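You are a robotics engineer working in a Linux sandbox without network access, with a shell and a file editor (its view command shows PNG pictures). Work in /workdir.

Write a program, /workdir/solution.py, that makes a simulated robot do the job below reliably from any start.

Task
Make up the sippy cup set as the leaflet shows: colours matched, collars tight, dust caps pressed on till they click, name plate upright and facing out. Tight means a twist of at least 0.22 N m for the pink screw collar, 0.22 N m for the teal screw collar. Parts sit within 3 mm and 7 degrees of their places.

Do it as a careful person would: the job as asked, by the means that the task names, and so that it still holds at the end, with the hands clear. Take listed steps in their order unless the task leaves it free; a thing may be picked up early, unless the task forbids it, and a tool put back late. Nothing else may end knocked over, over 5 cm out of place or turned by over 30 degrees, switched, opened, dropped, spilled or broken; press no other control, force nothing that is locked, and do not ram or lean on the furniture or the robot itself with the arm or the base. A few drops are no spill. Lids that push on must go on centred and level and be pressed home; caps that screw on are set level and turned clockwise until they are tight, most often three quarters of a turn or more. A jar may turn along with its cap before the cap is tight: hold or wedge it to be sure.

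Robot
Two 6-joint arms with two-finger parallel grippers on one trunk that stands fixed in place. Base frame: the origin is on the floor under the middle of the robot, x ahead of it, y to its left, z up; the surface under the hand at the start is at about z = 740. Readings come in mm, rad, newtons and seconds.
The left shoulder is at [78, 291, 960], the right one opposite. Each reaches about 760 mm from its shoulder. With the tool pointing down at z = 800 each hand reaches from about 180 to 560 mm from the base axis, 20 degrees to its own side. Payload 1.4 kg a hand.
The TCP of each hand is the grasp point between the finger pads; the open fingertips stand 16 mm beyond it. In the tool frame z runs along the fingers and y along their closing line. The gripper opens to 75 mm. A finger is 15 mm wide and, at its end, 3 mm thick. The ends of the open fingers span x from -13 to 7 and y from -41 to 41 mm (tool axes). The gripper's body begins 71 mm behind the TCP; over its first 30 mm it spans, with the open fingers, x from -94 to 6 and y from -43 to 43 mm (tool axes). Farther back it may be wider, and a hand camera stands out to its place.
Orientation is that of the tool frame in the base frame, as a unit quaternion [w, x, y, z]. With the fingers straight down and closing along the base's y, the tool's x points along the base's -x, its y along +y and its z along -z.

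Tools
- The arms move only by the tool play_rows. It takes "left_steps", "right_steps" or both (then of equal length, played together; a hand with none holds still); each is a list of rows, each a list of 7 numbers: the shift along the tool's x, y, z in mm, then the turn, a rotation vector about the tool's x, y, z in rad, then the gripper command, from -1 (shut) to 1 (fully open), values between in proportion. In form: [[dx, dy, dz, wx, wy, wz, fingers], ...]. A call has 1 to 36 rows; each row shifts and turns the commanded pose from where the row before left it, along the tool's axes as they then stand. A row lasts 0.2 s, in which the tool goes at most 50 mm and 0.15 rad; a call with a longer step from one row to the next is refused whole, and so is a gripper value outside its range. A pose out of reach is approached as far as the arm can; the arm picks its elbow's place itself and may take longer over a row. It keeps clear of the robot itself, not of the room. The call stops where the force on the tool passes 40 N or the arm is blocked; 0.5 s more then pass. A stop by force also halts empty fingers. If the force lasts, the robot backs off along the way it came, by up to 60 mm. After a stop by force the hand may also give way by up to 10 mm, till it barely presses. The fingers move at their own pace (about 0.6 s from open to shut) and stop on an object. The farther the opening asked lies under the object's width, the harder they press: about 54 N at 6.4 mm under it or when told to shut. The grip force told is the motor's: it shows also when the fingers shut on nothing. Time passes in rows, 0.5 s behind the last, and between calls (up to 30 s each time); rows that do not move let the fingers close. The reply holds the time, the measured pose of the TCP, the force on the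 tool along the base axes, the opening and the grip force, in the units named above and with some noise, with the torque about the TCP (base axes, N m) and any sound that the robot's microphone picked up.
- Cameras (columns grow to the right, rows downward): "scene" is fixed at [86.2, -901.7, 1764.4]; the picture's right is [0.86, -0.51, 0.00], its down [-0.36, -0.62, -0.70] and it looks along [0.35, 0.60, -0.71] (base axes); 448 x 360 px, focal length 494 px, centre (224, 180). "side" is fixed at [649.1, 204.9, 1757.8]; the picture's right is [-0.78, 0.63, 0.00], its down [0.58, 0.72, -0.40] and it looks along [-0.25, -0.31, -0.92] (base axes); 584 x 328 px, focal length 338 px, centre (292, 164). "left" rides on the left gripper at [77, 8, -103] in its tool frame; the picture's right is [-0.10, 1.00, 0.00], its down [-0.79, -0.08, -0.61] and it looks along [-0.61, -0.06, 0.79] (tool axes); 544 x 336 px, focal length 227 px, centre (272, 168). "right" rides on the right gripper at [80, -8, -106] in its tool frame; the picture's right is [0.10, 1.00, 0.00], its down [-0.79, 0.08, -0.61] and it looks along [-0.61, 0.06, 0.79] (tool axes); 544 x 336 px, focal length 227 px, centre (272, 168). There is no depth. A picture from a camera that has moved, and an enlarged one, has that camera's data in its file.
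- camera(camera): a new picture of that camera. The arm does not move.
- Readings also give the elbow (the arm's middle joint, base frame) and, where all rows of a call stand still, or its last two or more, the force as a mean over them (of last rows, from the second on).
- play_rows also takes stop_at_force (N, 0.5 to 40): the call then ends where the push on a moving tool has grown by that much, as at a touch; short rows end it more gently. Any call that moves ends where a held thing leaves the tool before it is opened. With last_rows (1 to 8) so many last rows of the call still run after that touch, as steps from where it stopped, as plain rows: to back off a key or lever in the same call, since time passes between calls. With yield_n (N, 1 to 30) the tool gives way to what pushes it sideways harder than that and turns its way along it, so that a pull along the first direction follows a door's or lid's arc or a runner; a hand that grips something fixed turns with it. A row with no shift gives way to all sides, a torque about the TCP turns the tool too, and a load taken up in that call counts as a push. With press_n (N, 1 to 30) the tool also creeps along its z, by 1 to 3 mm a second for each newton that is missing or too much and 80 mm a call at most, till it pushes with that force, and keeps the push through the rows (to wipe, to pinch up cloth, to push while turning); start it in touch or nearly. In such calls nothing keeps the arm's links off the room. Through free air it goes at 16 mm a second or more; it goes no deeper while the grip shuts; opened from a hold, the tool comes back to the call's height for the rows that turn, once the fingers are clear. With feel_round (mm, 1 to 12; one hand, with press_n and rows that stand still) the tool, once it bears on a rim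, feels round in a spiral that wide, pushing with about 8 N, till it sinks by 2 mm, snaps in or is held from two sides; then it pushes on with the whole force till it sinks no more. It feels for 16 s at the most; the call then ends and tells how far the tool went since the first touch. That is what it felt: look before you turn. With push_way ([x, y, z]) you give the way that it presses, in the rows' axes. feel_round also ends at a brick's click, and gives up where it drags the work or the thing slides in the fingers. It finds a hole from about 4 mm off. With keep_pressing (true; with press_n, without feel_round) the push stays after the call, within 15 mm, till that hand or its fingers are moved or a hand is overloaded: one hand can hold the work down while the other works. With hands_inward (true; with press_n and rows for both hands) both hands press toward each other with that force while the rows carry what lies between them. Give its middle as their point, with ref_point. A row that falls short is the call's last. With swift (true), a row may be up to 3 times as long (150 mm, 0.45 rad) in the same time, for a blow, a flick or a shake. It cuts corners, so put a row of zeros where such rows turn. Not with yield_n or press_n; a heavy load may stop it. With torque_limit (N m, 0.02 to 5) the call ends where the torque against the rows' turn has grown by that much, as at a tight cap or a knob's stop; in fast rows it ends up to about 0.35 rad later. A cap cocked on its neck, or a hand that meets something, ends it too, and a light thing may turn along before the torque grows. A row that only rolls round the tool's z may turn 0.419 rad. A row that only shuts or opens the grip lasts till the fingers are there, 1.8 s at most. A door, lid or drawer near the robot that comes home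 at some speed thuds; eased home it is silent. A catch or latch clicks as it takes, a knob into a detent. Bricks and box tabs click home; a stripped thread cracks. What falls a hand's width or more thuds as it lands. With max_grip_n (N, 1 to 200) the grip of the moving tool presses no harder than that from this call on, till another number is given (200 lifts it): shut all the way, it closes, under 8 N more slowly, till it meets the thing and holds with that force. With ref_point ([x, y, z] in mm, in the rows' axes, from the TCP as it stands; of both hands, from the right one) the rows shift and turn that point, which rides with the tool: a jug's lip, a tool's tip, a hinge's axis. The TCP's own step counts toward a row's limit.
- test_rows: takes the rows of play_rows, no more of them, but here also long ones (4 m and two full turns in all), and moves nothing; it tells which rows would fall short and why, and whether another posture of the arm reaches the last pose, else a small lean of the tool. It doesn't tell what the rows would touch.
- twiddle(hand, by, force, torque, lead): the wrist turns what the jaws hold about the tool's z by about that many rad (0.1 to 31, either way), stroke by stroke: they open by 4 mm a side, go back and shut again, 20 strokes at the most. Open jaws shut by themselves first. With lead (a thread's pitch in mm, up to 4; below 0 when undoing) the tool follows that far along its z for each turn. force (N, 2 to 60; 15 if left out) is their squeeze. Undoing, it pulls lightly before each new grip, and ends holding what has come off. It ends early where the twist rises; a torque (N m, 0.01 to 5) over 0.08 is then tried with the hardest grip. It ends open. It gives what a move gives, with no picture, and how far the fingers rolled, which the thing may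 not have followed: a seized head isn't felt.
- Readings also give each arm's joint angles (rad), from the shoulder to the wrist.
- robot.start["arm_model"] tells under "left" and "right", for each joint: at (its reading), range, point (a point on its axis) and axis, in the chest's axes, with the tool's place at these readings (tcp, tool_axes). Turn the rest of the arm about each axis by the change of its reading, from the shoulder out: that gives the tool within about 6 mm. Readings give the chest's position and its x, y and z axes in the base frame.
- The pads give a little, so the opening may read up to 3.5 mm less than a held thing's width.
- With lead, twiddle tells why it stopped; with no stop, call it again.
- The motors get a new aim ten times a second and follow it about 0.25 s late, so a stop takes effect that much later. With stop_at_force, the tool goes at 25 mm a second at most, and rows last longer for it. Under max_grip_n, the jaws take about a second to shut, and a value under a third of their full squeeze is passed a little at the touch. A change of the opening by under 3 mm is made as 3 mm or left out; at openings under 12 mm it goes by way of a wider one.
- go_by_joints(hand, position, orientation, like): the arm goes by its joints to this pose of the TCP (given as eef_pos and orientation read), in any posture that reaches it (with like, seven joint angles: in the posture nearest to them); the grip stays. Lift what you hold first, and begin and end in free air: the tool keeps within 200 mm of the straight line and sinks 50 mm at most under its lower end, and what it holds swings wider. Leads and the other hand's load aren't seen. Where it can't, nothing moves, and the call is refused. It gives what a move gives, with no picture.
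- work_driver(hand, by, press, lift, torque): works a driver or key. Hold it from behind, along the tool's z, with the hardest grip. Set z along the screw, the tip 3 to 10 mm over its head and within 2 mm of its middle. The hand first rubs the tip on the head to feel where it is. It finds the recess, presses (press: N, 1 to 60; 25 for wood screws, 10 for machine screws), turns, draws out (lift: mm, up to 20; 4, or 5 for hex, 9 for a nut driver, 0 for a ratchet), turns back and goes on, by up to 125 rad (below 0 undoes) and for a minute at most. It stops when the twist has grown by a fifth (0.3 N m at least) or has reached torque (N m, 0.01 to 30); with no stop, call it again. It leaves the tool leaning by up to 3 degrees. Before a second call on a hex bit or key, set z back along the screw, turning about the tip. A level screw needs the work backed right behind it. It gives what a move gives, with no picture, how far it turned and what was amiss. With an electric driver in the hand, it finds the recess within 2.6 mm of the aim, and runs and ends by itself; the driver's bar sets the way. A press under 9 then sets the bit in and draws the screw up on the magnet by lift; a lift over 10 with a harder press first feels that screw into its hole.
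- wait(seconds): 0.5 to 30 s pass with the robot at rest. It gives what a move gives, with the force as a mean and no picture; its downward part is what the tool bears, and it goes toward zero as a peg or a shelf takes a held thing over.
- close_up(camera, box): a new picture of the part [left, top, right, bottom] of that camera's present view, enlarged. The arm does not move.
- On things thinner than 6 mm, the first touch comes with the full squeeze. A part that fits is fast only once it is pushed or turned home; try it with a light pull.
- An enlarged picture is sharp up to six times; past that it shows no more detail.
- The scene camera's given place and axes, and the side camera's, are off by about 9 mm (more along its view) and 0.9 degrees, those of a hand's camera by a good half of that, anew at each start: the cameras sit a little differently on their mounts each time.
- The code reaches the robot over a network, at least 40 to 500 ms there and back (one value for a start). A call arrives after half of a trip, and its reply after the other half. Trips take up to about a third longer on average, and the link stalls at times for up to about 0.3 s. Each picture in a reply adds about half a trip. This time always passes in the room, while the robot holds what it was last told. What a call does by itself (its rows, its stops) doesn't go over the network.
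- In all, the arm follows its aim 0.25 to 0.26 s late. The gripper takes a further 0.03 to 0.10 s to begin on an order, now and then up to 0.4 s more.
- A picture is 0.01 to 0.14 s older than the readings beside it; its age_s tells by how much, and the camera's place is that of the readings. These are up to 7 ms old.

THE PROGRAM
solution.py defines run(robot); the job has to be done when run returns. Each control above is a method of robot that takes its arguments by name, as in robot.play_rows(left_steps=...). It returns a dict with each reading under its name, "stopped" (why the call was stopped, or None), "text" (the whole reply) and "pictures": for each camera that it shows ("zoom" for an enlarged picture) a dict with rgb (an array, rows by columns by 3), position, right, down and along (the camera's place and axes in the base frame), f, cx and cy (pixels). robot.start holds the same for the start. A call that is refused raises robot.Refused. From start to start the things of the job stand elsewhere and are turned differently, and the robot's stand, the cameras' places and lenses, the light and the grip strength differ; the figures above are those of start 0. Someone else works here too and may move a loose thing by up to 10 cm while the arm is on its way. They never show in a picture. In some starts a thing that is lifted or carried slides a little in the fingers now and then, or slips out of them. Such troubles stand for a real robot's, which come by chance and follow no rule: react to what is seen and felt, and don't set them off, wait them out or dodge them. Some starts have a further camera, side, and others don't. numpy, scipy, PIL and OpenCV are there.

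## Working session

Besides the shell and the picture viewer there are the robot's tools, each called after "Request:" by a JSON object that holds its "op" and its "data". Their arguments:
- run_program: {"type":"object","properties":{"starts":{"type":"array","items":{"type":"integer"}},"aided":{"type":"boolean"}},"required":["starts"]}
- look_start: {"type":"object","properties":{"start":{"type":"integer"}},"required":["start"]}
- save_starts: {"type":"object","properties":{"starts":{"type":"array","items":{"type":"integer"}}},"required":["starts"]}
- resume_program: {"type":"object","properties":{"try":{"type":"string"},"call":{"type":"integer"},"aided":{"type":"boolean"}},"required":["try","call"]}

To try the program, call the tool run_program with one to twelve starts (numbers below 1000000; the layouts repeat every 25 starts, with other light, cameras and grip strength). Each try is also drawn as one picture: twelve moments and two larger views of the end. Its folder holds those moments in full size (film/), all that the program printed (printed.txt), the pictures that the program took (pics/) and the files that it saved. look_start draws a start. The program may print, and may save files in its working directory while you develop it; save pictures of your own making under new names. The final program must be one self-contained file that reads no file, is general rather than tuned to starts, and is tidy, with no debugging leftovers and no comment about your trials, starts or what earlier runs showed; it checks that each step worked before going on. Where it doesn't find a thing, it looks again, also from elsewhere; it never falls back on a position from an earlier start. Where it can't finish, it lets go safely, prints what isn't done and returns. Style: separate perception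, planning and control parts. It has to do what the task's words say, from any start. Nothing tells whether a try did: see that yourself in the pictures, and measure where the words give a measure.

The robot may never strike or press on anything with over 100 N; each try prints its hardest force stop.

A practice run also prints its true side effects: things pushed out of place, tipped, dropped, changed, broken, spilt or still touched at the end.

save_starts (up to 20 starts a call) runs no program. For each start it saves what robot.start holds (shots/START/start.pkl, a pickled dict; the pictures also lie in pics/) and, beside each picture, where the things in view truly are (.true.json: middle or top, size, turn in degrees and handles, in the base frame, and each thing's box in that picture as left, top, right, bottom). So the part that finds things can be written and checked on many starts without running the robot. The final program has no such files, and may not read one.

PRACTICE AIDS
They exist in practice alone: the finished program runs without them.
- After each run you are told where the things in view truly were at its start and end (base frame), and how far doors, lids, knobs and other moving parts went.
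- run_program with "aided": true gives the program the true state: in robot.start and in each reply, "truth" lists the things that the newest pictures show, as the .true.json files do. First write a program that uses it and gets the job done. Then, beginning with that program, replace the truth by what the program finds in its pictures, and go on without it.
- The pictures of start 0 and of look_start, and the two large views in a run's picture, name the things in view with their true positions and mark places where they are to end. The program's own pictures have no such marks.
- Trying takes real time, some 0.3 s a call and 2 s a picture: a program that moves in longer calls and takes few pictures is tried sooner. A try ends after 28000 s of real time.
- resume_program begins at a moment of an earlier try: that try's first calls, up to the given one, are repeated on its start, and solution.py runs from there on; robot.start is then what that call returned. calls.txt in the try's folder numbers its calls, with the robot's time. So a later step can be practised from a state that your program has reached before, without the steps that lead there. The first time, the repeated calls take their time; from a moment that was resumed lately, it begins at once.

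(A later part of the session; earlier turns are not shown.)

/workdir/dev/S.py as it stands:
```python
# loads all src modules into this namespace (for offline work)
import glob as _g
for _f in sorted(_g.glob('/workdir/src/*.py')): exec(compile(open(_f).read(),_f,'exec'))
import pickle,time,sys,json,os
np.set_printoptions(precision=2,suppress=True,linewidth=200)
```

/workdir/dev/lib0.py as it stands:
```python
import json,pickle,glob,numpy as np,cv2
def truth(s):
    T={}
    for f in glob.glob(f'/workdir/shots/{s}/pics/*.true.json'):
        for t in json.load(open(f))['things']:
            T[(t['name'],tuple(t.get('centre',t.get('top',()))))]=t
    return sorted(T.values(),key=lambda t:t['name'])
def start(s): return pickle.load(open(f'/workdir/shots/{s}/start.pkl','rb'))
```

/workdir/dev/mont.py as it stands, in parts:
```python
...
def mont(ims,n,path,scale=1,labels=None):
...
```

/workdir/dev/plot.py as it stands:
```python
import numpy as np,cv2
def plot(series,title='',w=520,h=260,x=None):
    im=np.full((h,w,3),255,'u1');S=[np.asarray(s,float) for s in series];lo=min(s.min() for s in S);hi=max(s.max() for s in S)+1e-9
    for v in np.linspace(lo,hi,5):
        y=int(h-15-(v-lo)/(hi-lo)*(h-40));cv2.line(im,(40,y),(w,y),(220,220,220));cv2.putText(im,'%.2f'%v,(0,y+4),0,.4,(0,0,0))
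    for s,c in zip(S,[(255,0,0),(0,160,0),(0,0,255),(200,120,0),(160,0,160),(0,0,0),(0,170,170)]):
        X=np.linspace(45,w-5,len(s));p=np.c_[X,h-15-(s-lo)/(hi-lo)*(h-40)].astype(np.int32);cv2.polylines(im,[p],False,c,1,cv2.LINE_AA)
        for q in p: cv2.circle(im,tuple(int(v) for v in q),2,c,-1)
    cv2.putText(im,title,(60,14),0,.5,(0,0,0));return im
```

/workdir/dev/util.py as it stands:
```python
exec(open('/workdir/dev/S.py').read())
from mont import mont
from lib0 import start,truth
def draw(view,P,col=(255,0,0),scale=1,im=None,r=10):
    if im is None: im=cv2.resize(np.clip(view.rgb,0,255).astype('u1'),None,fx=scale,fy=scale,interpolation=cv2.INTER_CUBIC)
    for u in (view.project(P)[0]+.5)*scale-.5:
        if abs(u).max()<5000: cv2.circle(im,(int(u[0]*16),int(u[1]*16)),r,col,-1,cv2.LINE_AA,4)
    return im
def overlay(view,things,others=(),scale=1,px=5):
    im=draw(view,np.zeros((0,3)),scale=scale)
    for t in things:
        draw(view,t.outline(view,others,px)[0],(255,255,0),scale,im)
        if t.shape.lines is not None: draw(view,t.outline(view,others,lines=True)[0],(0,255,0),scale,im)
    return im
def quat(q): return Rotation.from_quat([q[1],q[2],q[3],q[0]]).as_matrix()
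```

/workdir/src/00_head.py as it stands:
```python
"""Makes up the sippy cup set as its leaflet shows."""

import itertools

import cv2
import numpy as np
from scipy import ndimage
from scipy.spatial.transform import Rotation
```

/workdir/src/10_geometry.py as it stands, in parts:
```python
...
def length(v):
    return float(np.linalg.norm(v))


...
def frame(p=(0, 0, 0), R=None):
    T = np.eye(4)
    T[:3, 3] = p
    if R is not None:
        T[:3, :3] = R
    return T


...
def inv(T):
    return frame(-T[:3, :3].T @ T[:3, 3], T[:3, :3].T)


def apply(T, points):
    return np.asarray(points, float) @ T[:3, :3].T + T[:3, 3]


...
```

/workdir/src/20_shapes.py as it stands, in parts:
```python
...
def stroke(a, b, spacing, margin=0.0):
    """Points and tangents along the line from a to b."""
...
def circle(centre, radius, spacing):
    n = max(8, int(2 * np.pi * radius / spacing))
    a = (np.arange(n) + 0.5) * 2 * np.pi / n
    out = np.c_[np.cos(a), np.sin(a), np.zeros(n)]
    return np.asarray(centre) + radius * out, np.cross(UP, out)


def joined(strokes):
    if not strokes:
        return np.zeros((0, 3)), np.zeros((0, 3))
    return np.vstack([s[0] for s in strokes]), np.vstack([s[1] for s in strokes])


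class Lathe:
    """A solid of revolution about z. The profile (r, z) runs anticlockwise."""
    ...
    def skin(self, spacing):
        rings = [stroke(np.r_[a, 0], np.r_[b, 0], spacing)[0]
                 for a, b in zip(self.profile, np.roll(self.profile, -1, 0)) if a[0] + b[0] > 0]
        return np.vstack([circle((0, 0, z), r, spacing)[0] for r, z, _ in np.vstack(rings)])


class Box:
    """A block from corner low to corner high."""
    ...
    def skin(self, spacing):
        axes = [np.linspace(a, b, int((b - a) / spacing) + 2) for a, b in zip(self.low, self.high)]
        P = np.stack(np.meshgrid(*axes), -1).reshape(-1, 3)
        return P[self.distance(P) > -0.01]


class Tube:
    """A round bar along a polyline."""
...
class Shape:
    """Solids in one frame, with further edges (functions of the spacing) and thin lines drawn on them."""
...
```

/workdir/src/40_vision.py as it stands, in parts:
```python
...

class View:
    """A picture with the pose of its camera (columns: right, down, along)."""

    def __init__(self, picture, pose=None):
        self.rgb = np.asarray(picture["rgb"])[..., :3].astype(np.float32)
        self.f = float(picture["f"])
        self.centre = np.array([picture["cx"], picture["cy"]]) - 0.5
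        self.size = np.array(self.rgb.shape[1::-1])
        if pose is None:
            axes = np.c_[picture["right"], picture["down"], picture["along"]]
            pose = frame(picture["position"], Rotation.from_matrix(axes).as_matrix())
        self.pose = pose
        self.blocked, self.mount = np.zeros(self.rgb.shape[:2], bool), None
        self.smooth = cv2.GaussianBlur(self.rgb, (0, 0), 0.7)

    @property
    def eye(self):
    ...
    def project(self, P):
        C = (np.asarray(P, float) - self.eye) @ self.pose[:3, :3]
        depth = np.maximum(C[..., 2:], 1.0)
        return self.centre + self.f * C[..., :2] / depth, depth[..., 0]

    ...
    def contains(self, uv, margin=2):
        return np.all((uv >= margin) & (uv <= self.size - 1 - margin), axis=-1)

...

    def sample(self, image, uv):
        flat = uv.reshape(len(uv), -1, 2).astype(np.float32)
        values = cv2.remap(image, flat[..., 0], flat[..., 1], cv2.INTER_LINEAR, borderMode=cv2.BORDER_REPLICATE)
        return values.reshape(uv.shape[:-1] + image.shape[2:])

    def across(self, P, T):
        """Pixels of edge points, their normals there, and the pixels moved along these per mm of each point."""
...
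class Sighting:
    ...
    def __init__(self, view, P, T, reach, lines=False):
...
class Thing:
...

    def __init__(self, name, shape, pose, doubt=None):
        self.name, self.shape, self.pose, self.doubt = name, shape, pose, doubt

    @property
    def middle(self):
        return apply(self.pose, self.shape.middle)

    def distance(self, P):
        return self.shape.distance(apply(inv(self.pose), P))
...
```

View /workdir/tmp/a.png

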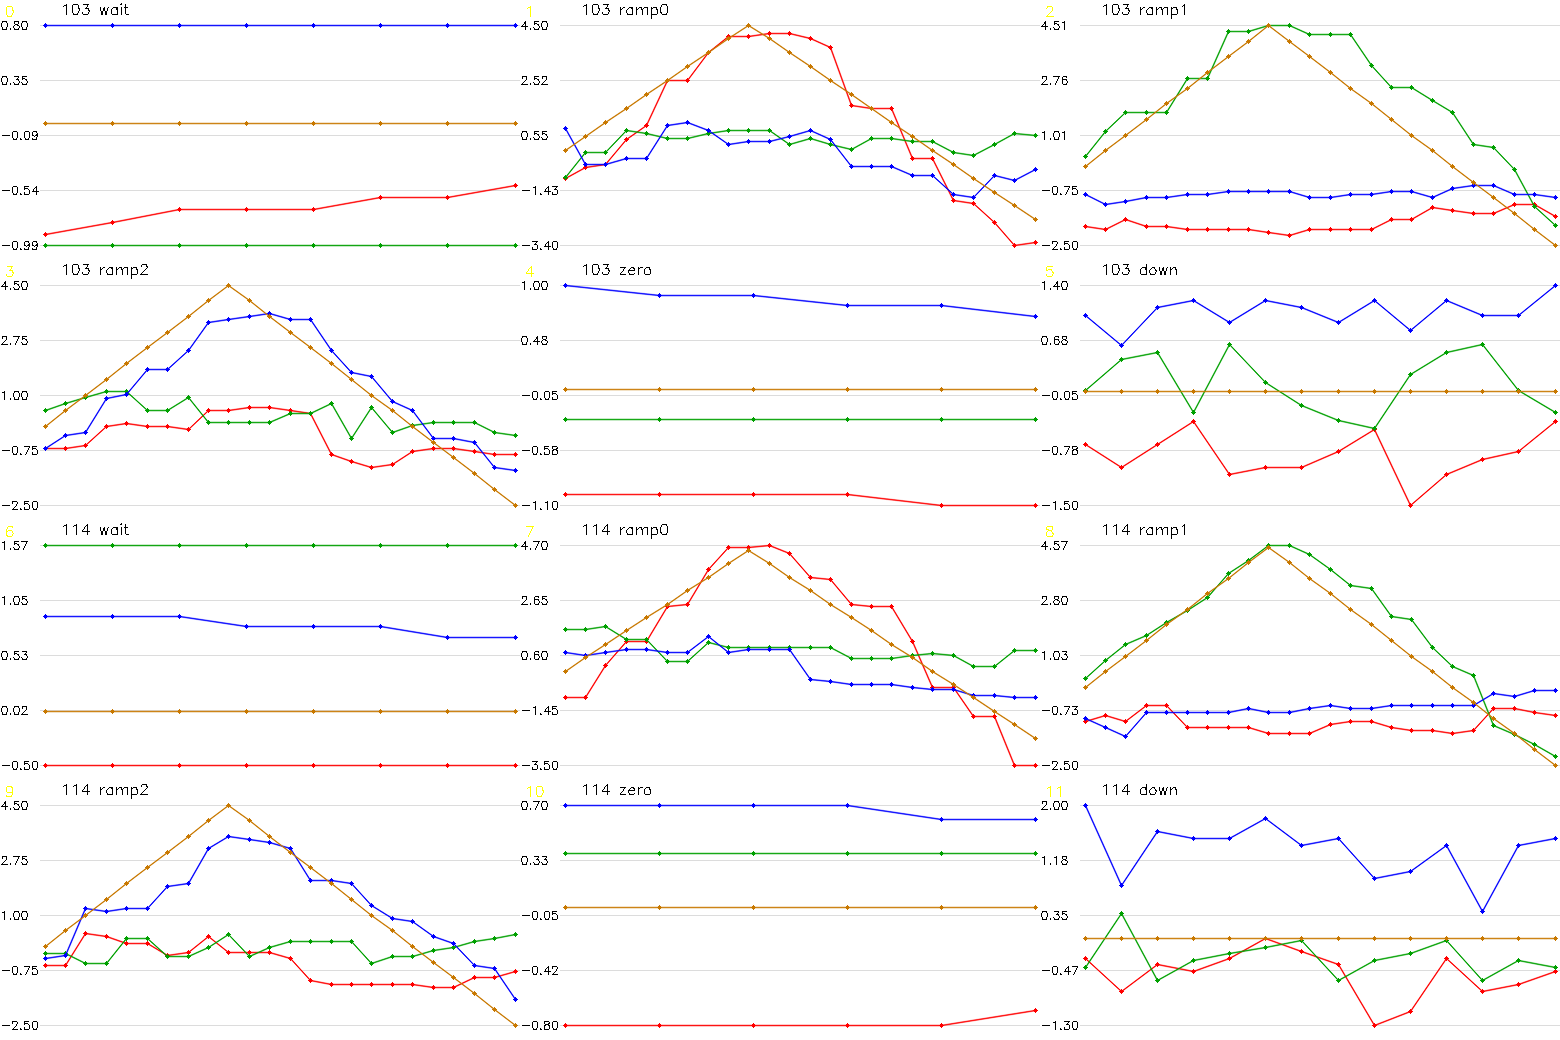

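```bash
cd /workdir
cat > src/30_models.py <<'EOF'
# ======================================================================
# The things of the job, each in its own frame with z up from its foot.
# ======================================================================

TABLE_Z = 740.0
BOARD_SIZE = (740.0, 220.0, 9.0)
BOARD_Z = TABLE_Z + BOARD_SIZE[2]
GRID = 20.0
HOLDER_AT, HOLDER_SIZE = np.array([270.0, -70.0, 0.0]), np.array([106.0, 22.0, 14.0])
STAND_SIZE = (250.0, 105.0, 26.0)
WELLS = {"pink": (-68.0, 7.0), "teal": (68.0, 7.0)}
WELL_RADIUS, WELL_FLOOR = 29.5, 11.0
SLOT_Y, SLOT_HALF, SLOT_FLOOR = -40.0, (45.5, 1.9), 14.0
PLATE_SIZE = (90.0, 3.0, 46.0)


def cuboid(size, foot=(0, 0, 0)):
    return Box(foot + np.multiply(size, (-0.5, -0.5, 0)), foot + np.multiply(size, (0.5, 0.5, 1)))


def stand_marks(spacing):
    top = STAND_SIZE[2]
    x, y = SLOT_HALF
    wells = [circle((wx, wy, top), WELL_RADIUS, spacing) for wx, wy in WELLS.values()]
    sides = [stroke((-x, SLOT_Y + s * y, top), (x, SLOT_Y + s * y, top), spacing) for s in (-1, 1)]
    ends = [stroke((s * x, SLOT_Y - y, top), (s * x, SLOT_Y + y, top), spacing) for s in (-1, 1)]
    return joined(wells + sides + ends)


def grid_lines():
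    """The middle of every side of the board's squares."""
    x, y = (int(s / 2 / GRID) * GRID for s in BOARD_SIZE[:2])
    return joined([stroke((-x, v, 0), (x, v, 0), GRID) for v in np.arange(-y, y + 1, GRID)]
                  + [stroke((v, -y, 0), (v, y, 0), GRID) for v in np.arange(-x, x + 1, GRID)])


HANDLE = np.array([(27, 0, 50), (41, 0, 50), (48.5, 0, 46.5), (52.5, 0, 37), (52.5, 0, 23), (44, 0, 2.5)])

SHAPES = {
    "board": Shape(cuboid(BOARD_SIZE, (0, 0, -BOARD_SIZE[2])), cuboid(HOLDER_SIZE, HOLDER_AT), lines=grid_lines()),
    "stand": Shape(cuboid(STAND_SIZE), marks=[stand_marks]),
    "block": Shape(Lathe([(0, 0), (27, 0), (27, 49), (21, 49), (21, 54), (0, 54)])),
    "cup": Shape(Lathe([(0, 0), (27, 0), (29, 3), (29, 84.8), (28, 86), (22.2, 86), (22.2, 110), (19.5, 110),
                        (19.5, 80), (0, 80)])),
    "ring": Shape(Lathe([(23.6, 46), (29, 46), (29, 54), (23.6, 54)]), Tube(HANDLE, 4), Tube(HANDLE * [-1, 1, 1], 4)),
    "spout": Shape(Lathe([(0, 0), (17.5, 0), (17.5, 5.7), (22.2, 5.7), (22.2, 8.7), (11.5, 8.7), (11.5, 23.4),
                          (5.6, 34.4), (5.1, 35.7), (0, 35.7)])),
    "collar": Shape(Lathe([(23, 0), (28, 0), (28, 15), (27, 16), (20.4, 16), (20.4, 21), (12.6, 21), (12.6, 13),
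                           (23, 13)])),
    "cap": Shape(Lathe([(22, 0), (24, 0), (23.9, 23.3), (22.3, 27.6), (19.5, 30.4), (10, 33.4), (0, 34), (0, 32),
                        (19, 28), (22, 23)])),
    "plate": Shape(cuboid(PLATE_SIZE)),
}
EOF
cat > src/32_gripper.py <<'EOF'
# ======================================================================
# The gripper, in the tool frame. A finger's y counts from its inner face.
# ======================================================================

OPENING = 75.0
FINGER_FRONT = 8.0
FINGER_BACK_EDGE = np.array([(6.7, 1.5, 14.8), (7.15, 6.4, -13.9), (7.6, 23.0, -54.8)])
FINGER_FAR_EDGE = np.array([(-6.4, -0.15, 14.5), (-23.85, 0.15, -5.8), (-55.9, 2.6, -41.5)])
# Cross sections from the tip back: z, x of the far edge, and the thickness at the near and at the far edge.
FINGER_SECTIONS = np.array([(16, -7, 3, 3), (-6, -24, 6, 4), (-14, -32, 7, 4), (-41, -57, 18, 7),
                            (-52, -94, 24, 10), (-71, -94, 27, 10)], float)


def both_fingers(points, gap):
    side = np.asarray(points, float) + [0, gap / 2, 0]
    return np.stack([side, side * [1, -1, 1]])


def finger_section(z, far, near_thickness, far_thickness):
    return np.array([(7, 0, z), (7, near_thickness, z), (far, far_thickness, z), (far, 0, z)])


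class Fingers:
    """The outline that the open fingers show to their camera."""

    lines, middle, radius = None, np.zeros(3), 40.0

    def distance(self, P):
        return np.linalg.norm(P, axis=-1) - self.radius

    def edges(self, eye, spacing):
        tip = both_fingers([(6.1, 0.3, 13.9), (6.1, 2.1, 13.9)], OPENING)
        chains = [*both_fingers(FINGER_BACK_EDGE, OPENING), *both_fingers(FINGER_FAR_EDGE, OPENING), *tip]
        return joined([stroke(a, b, spacing / 2, 0.3) for chain in chains for a, b in zip(chain, chain[1:])])


def gripper_pieces(gap):
    """Corners of convex pieces that together cover the gripper."""
    sections = [finger_section(*s) for s in FINGER_SECTIONS]
    pieces = [piece for a, b in zip(sections, sections[1:]) for piece in both_fingers(np.vstack([a, b]), gap)]
    return pieces + [np.array(list(itertools.product((-94, 7), (-50, 50), (-58, -75))), float)]


def gripper_skin(gap):
    """Points on the fingers, the body, the wrist and the camera, for collision checks."""
    finger = []
    for z in (16, 12, 8, 3, -3, -10, -18, -27, -36, -45, -55, -68):
        corners = finger_section(*[np.interp(-z, -FINGER_SECTIONS[:, 0], column) for column in FINGER_SECTIONS.T])
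        for a, b in ((corners[0], corners[3]), (corners[1], corners[2])):
            finger += list(np.linspace(a, b, int(length(b - a) / (6 if z > 0 else 14)) + 2))
    body = Box((-94, -43, -165), (6, 43, -68)).skin(22)
    camera = Box((62, -24, -124), (98, 24, -90)).skin(18)
    rod = stroke((10, 0, -115), (62, 0, -115), 14)[0]
    return np.vstack([*both_fingers(finger, gap), body, camera, rod])
EOF
python3 - <<'EOF'
s=open('/workdir/src/40_vision.py').read()
s=s.replace('''    def __init__(self, picture, pose=None):
        self.rgb = np.asarray(picture["rgb"])[..., :3].astype(np.float32)
''','''    def __init__(self, picture, pose=None, balance=1.0):
        self.rgb = (np.asarray(picture["rgb"])[..., :3] * balance).astype(np.float32)
''')
s=s.replace('''        self.smooth = cv2.GaussianBlur(self.rgb, (0, 0), 0.7)
''','''        self.smooth = cv2.GaussianBlur(self.rgb, (0, 0), 0.7)
        self.maps = {}
''')
s=s.replace('''    def sample(self, image, uv):''','''    def block_gripper(self, mount, gap):
        """Marks the pixels that the gripper covers; mount is the camera's pose in the tool frame."""
        covered = np.zeros(self.rgb.shape[:2], np.uint8)
        for piece in gripper_pieces(gap):
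            corners = self.project(apply(self.pose @ inv(mount), piece))[0]
            cv2.fillConvexPoly(covered, cv2.convexHull(np.round(corners).astype(np.int32)), 1)
        self.blocked, self.mount = cv2.dilate(covered, np.ones((5, 5), np.uint8)) > 0, mount

    def grain(self, blur):
        """The direction of nearby edges at each pixel, as the cosine and sine of twice their normal's angle."""
        if blur not in self.maps:
            gx, gy = (cv2.Sobel(self.smooth, -1, *axis) / 8 for axis in ((1, 0), (0, 1)))
            xx, xy, yy = (np.mean(v, axis=-1) for v in (gx * gx, gx * gy, gy * gy))
            field = np.dstack([xx - yy, 2 * xy]) / (xx + yy + 3.0 ** 2)[..., None]
            self.maps[blur] = cv2.GaussianBlur(field, (0, 0), blur) * np.float32(np.hypot(1, blur / 1.2))
        return self.maps[blur]

    def tint(self, colour):
        """How much each pixel looks like a colour, from 0 to 1."""
        if colour not in self.maps:
            self.maps[colour] = likeness(self.smooth, colour).astype(np.float32)
        return self.maps[colour]

    def sample(self, image, uv):''')
s=s.replace('''class View:''','''def ramp(value, low, high):
    return np.clip((value - low) / (high - low), 0, 1)


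def white_balance(rgb):
    """Gains that make the commonest pale colour of a picture, which is the table's, a neutral grey."""
    logs = np.log(np.asarray(rgb, float)[::3, ::3, :3].reshape(-1, 3) + 4)
    logs = logs[logs.mean(1) > np.median(logs.mean(1))]
    casts, cast = logs - logs.mean(1, keepdims=True), np.zeros(3)
    for width in (0.15, 0.1, 0.06, 0.04, 0.03):
        weight = np.exp(-np.sum((casts - cast) ** 2, axis=1) / width ** 2) + 1e-9
        cast = weight @ casts / weight.sum()
    return np.exp(-cast)


def likeness(rgb, colour):
    logs = np.log(rgb + 6)
    red, blue, light = logs[..., 0] - logs[..., 1], logs[..., 2] - logs[..., 1], logs.mean(-1)
    plain = ramp(np.hypot(red, blue), 0.22, 0.14)
    if colour == "black":
        table = np.percentile(light[plain > 0.5], 85)
        return plain * ramp(table - light, 0.45, 0.7)
    if colour == "white":
        around = cv2.morphologyEx(light, cv2.MORPH_OPEN, np.ones((55, 55), np.uint8))
        table = np.percentile(light[plain > 0.5], 70)
        return plain * ramp(light - np.maximum(around, table - 0.15), 0.06, 0.18)
    reddish = ramp(blue / (np.abs(red) + 0.05), -0.45, -0.1) * ramp(blue - red, 0.0, -0.1)
    greenish = ramp(np.abs(blue) + 0.6 * red, 0.05, -0.02)
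    return {
        "pink": ramp(red, 0.42, 0.55) * reddish,
        "pale pink": ramp(red, 0.09, 0.16) * ramp(red, 0.55, 0.42) * reddish,
        "teal": ramp(-red, 0.42, 0.55) * greenish,
        "pale teal": ramp(-red, 0.09, 0.16) * ramp(-red, 0.55, 0.42) * greenish,
        "purple": ramp(red, 0.15, 0.3) * ramp(blue - red, -0.02, 0.08),
        "wood": ramp(red, 0.06, 0.12) * ramp(-blue, 0.16, 0.26),
    }[colour] * ramp(light, 2.9, 3.3)


class View:''')
s=s.replace('''    def __init__(self, name, shape, pose, doubt=None):
        self.name, self.shape, self.pose, self.doubt = name, shape, pose, doubt
''','''    def __init__(self, name, shape, pose, doubt=None):
        self.name, self.shape, self.pose, self.doubt = name, shape, pose, doubt

    def at(self, pose, doubt=None):
        other = copy.copy(self)
        other.pose, other.doubt = pose, doubt
        return other
''')
s+='''

def edge_scores(view, P, T, moved, blur):
    """For each set of moved points (n, points, 3), how many of them lie on edges that run their way."""
    normal = view.across(P, T)[1]
    twice = np.c_[normal[:, 0] ** 2 - normal[:, 1] ** 2, 2 * normal[:, 0] * normal[:, 1]]
    uv = view.project(moved)[0]
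    return (np.minimum(np.sum(view.sample(view.grain(blur), uv) * twice, -1), 1) * view.contains(uv)).sum(1)


def stepped(P, steps, pivot):
    """Points after each of many small steps about a pivot."""
    return P + steps[:, None, :3] + np.cross(steps[:, None, 3:], P - pivot)


def draws(doubt, count):
    """Steps spread as the doubt says, the first of them none at all."""
    steps = np.random.default_rng(0).multivariate_normal(np.zeros(6), doubt, count, check_valid="ignore")
    steps[0] = 0
    return steps
'''
open('/workdir/src/40_vision.py','w').write(s)
s=open('/workdir/src/00_head.py').read().replace('import itertools','import copy\nimport itertools')
open('/workdir/src/00_head.py','w').write(s)
EOF
cat > /tmp/q.py <<'EOF'
import sys; sys.path.insert(0,'/workdir/dev')
from util import *
import glob
ims=[]
cols={'pink':(255,0,100),'pale pink':(255,170,200),'teal':(0,150,150),'pale teal':(150,255,220),'purple':(140,0,255),'wood':(200,140,0),'white':(255,255,255),'black':(0,0,120)}
for r in sorted(glob.glob('/workdir/runs/01[12]*')):
    st,L=pickle.load(open(r+'/log.pkl','rb'));L=[l for l in L if l['tag']=='s']
    l=L[[2,3,8][len(ims)//2%3]];b=np.median([white_balance(k['pic']['rgb']) for k in L if k['side']==l['side']],0)
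    print(r,b,np.std([white_balance(k['pic']['rgb']) for k in L if k['side']==l['side']],0))
    v=View(l['pic'],None,b);ims.append(l['pic']['rgb']);ims.append(np.clip(sum(v.tint(c)[...,None]*np.array(k) for c,k in cols.items()),0,255).astype('u1'))
mont(ims,4,'/workdir/tmp/a.png',.75)
EOF
python3 /tmp/q.py
```

```text
/workdir/runs/011_start1 [0.98 1.   1.02] [0. 0. 0.]
/workdir/runs/011_start15 [1.04 1.01 0.96] [0.01 0.   0.01]
/workdir/runs/011_start8 [1.03 0.99 0.97] [0.01 0.   0.01]
/workdir/runs/011_start9 [0.97 1.01 1.02] [0. 0. 0.]
/workdir/runs/012_start103 [0.99 1.   1.01] [0.01 0.   0.  ]
/workdir/runs/012_start104 [1.01 1.   1.  ] [0.01 0.   0.01]
/workdir/runs/012_start105 [0.97 1.01 1.02] [0. 0. 0.]
/workdir/runs/012_start107 [1. 1. 1.] [0.01 0.   0.01]
/workdir/runs/012_start114 [0.98 1.   1.02] [0.01 0.   0.01]
/workdir/runs/012_start118 [0.99 1.01 1.  ] [0.01 0.   0.01]
/workdir/runs/012_start122 [0.97 1.   1.03] [0.01 0.   0.01]
```

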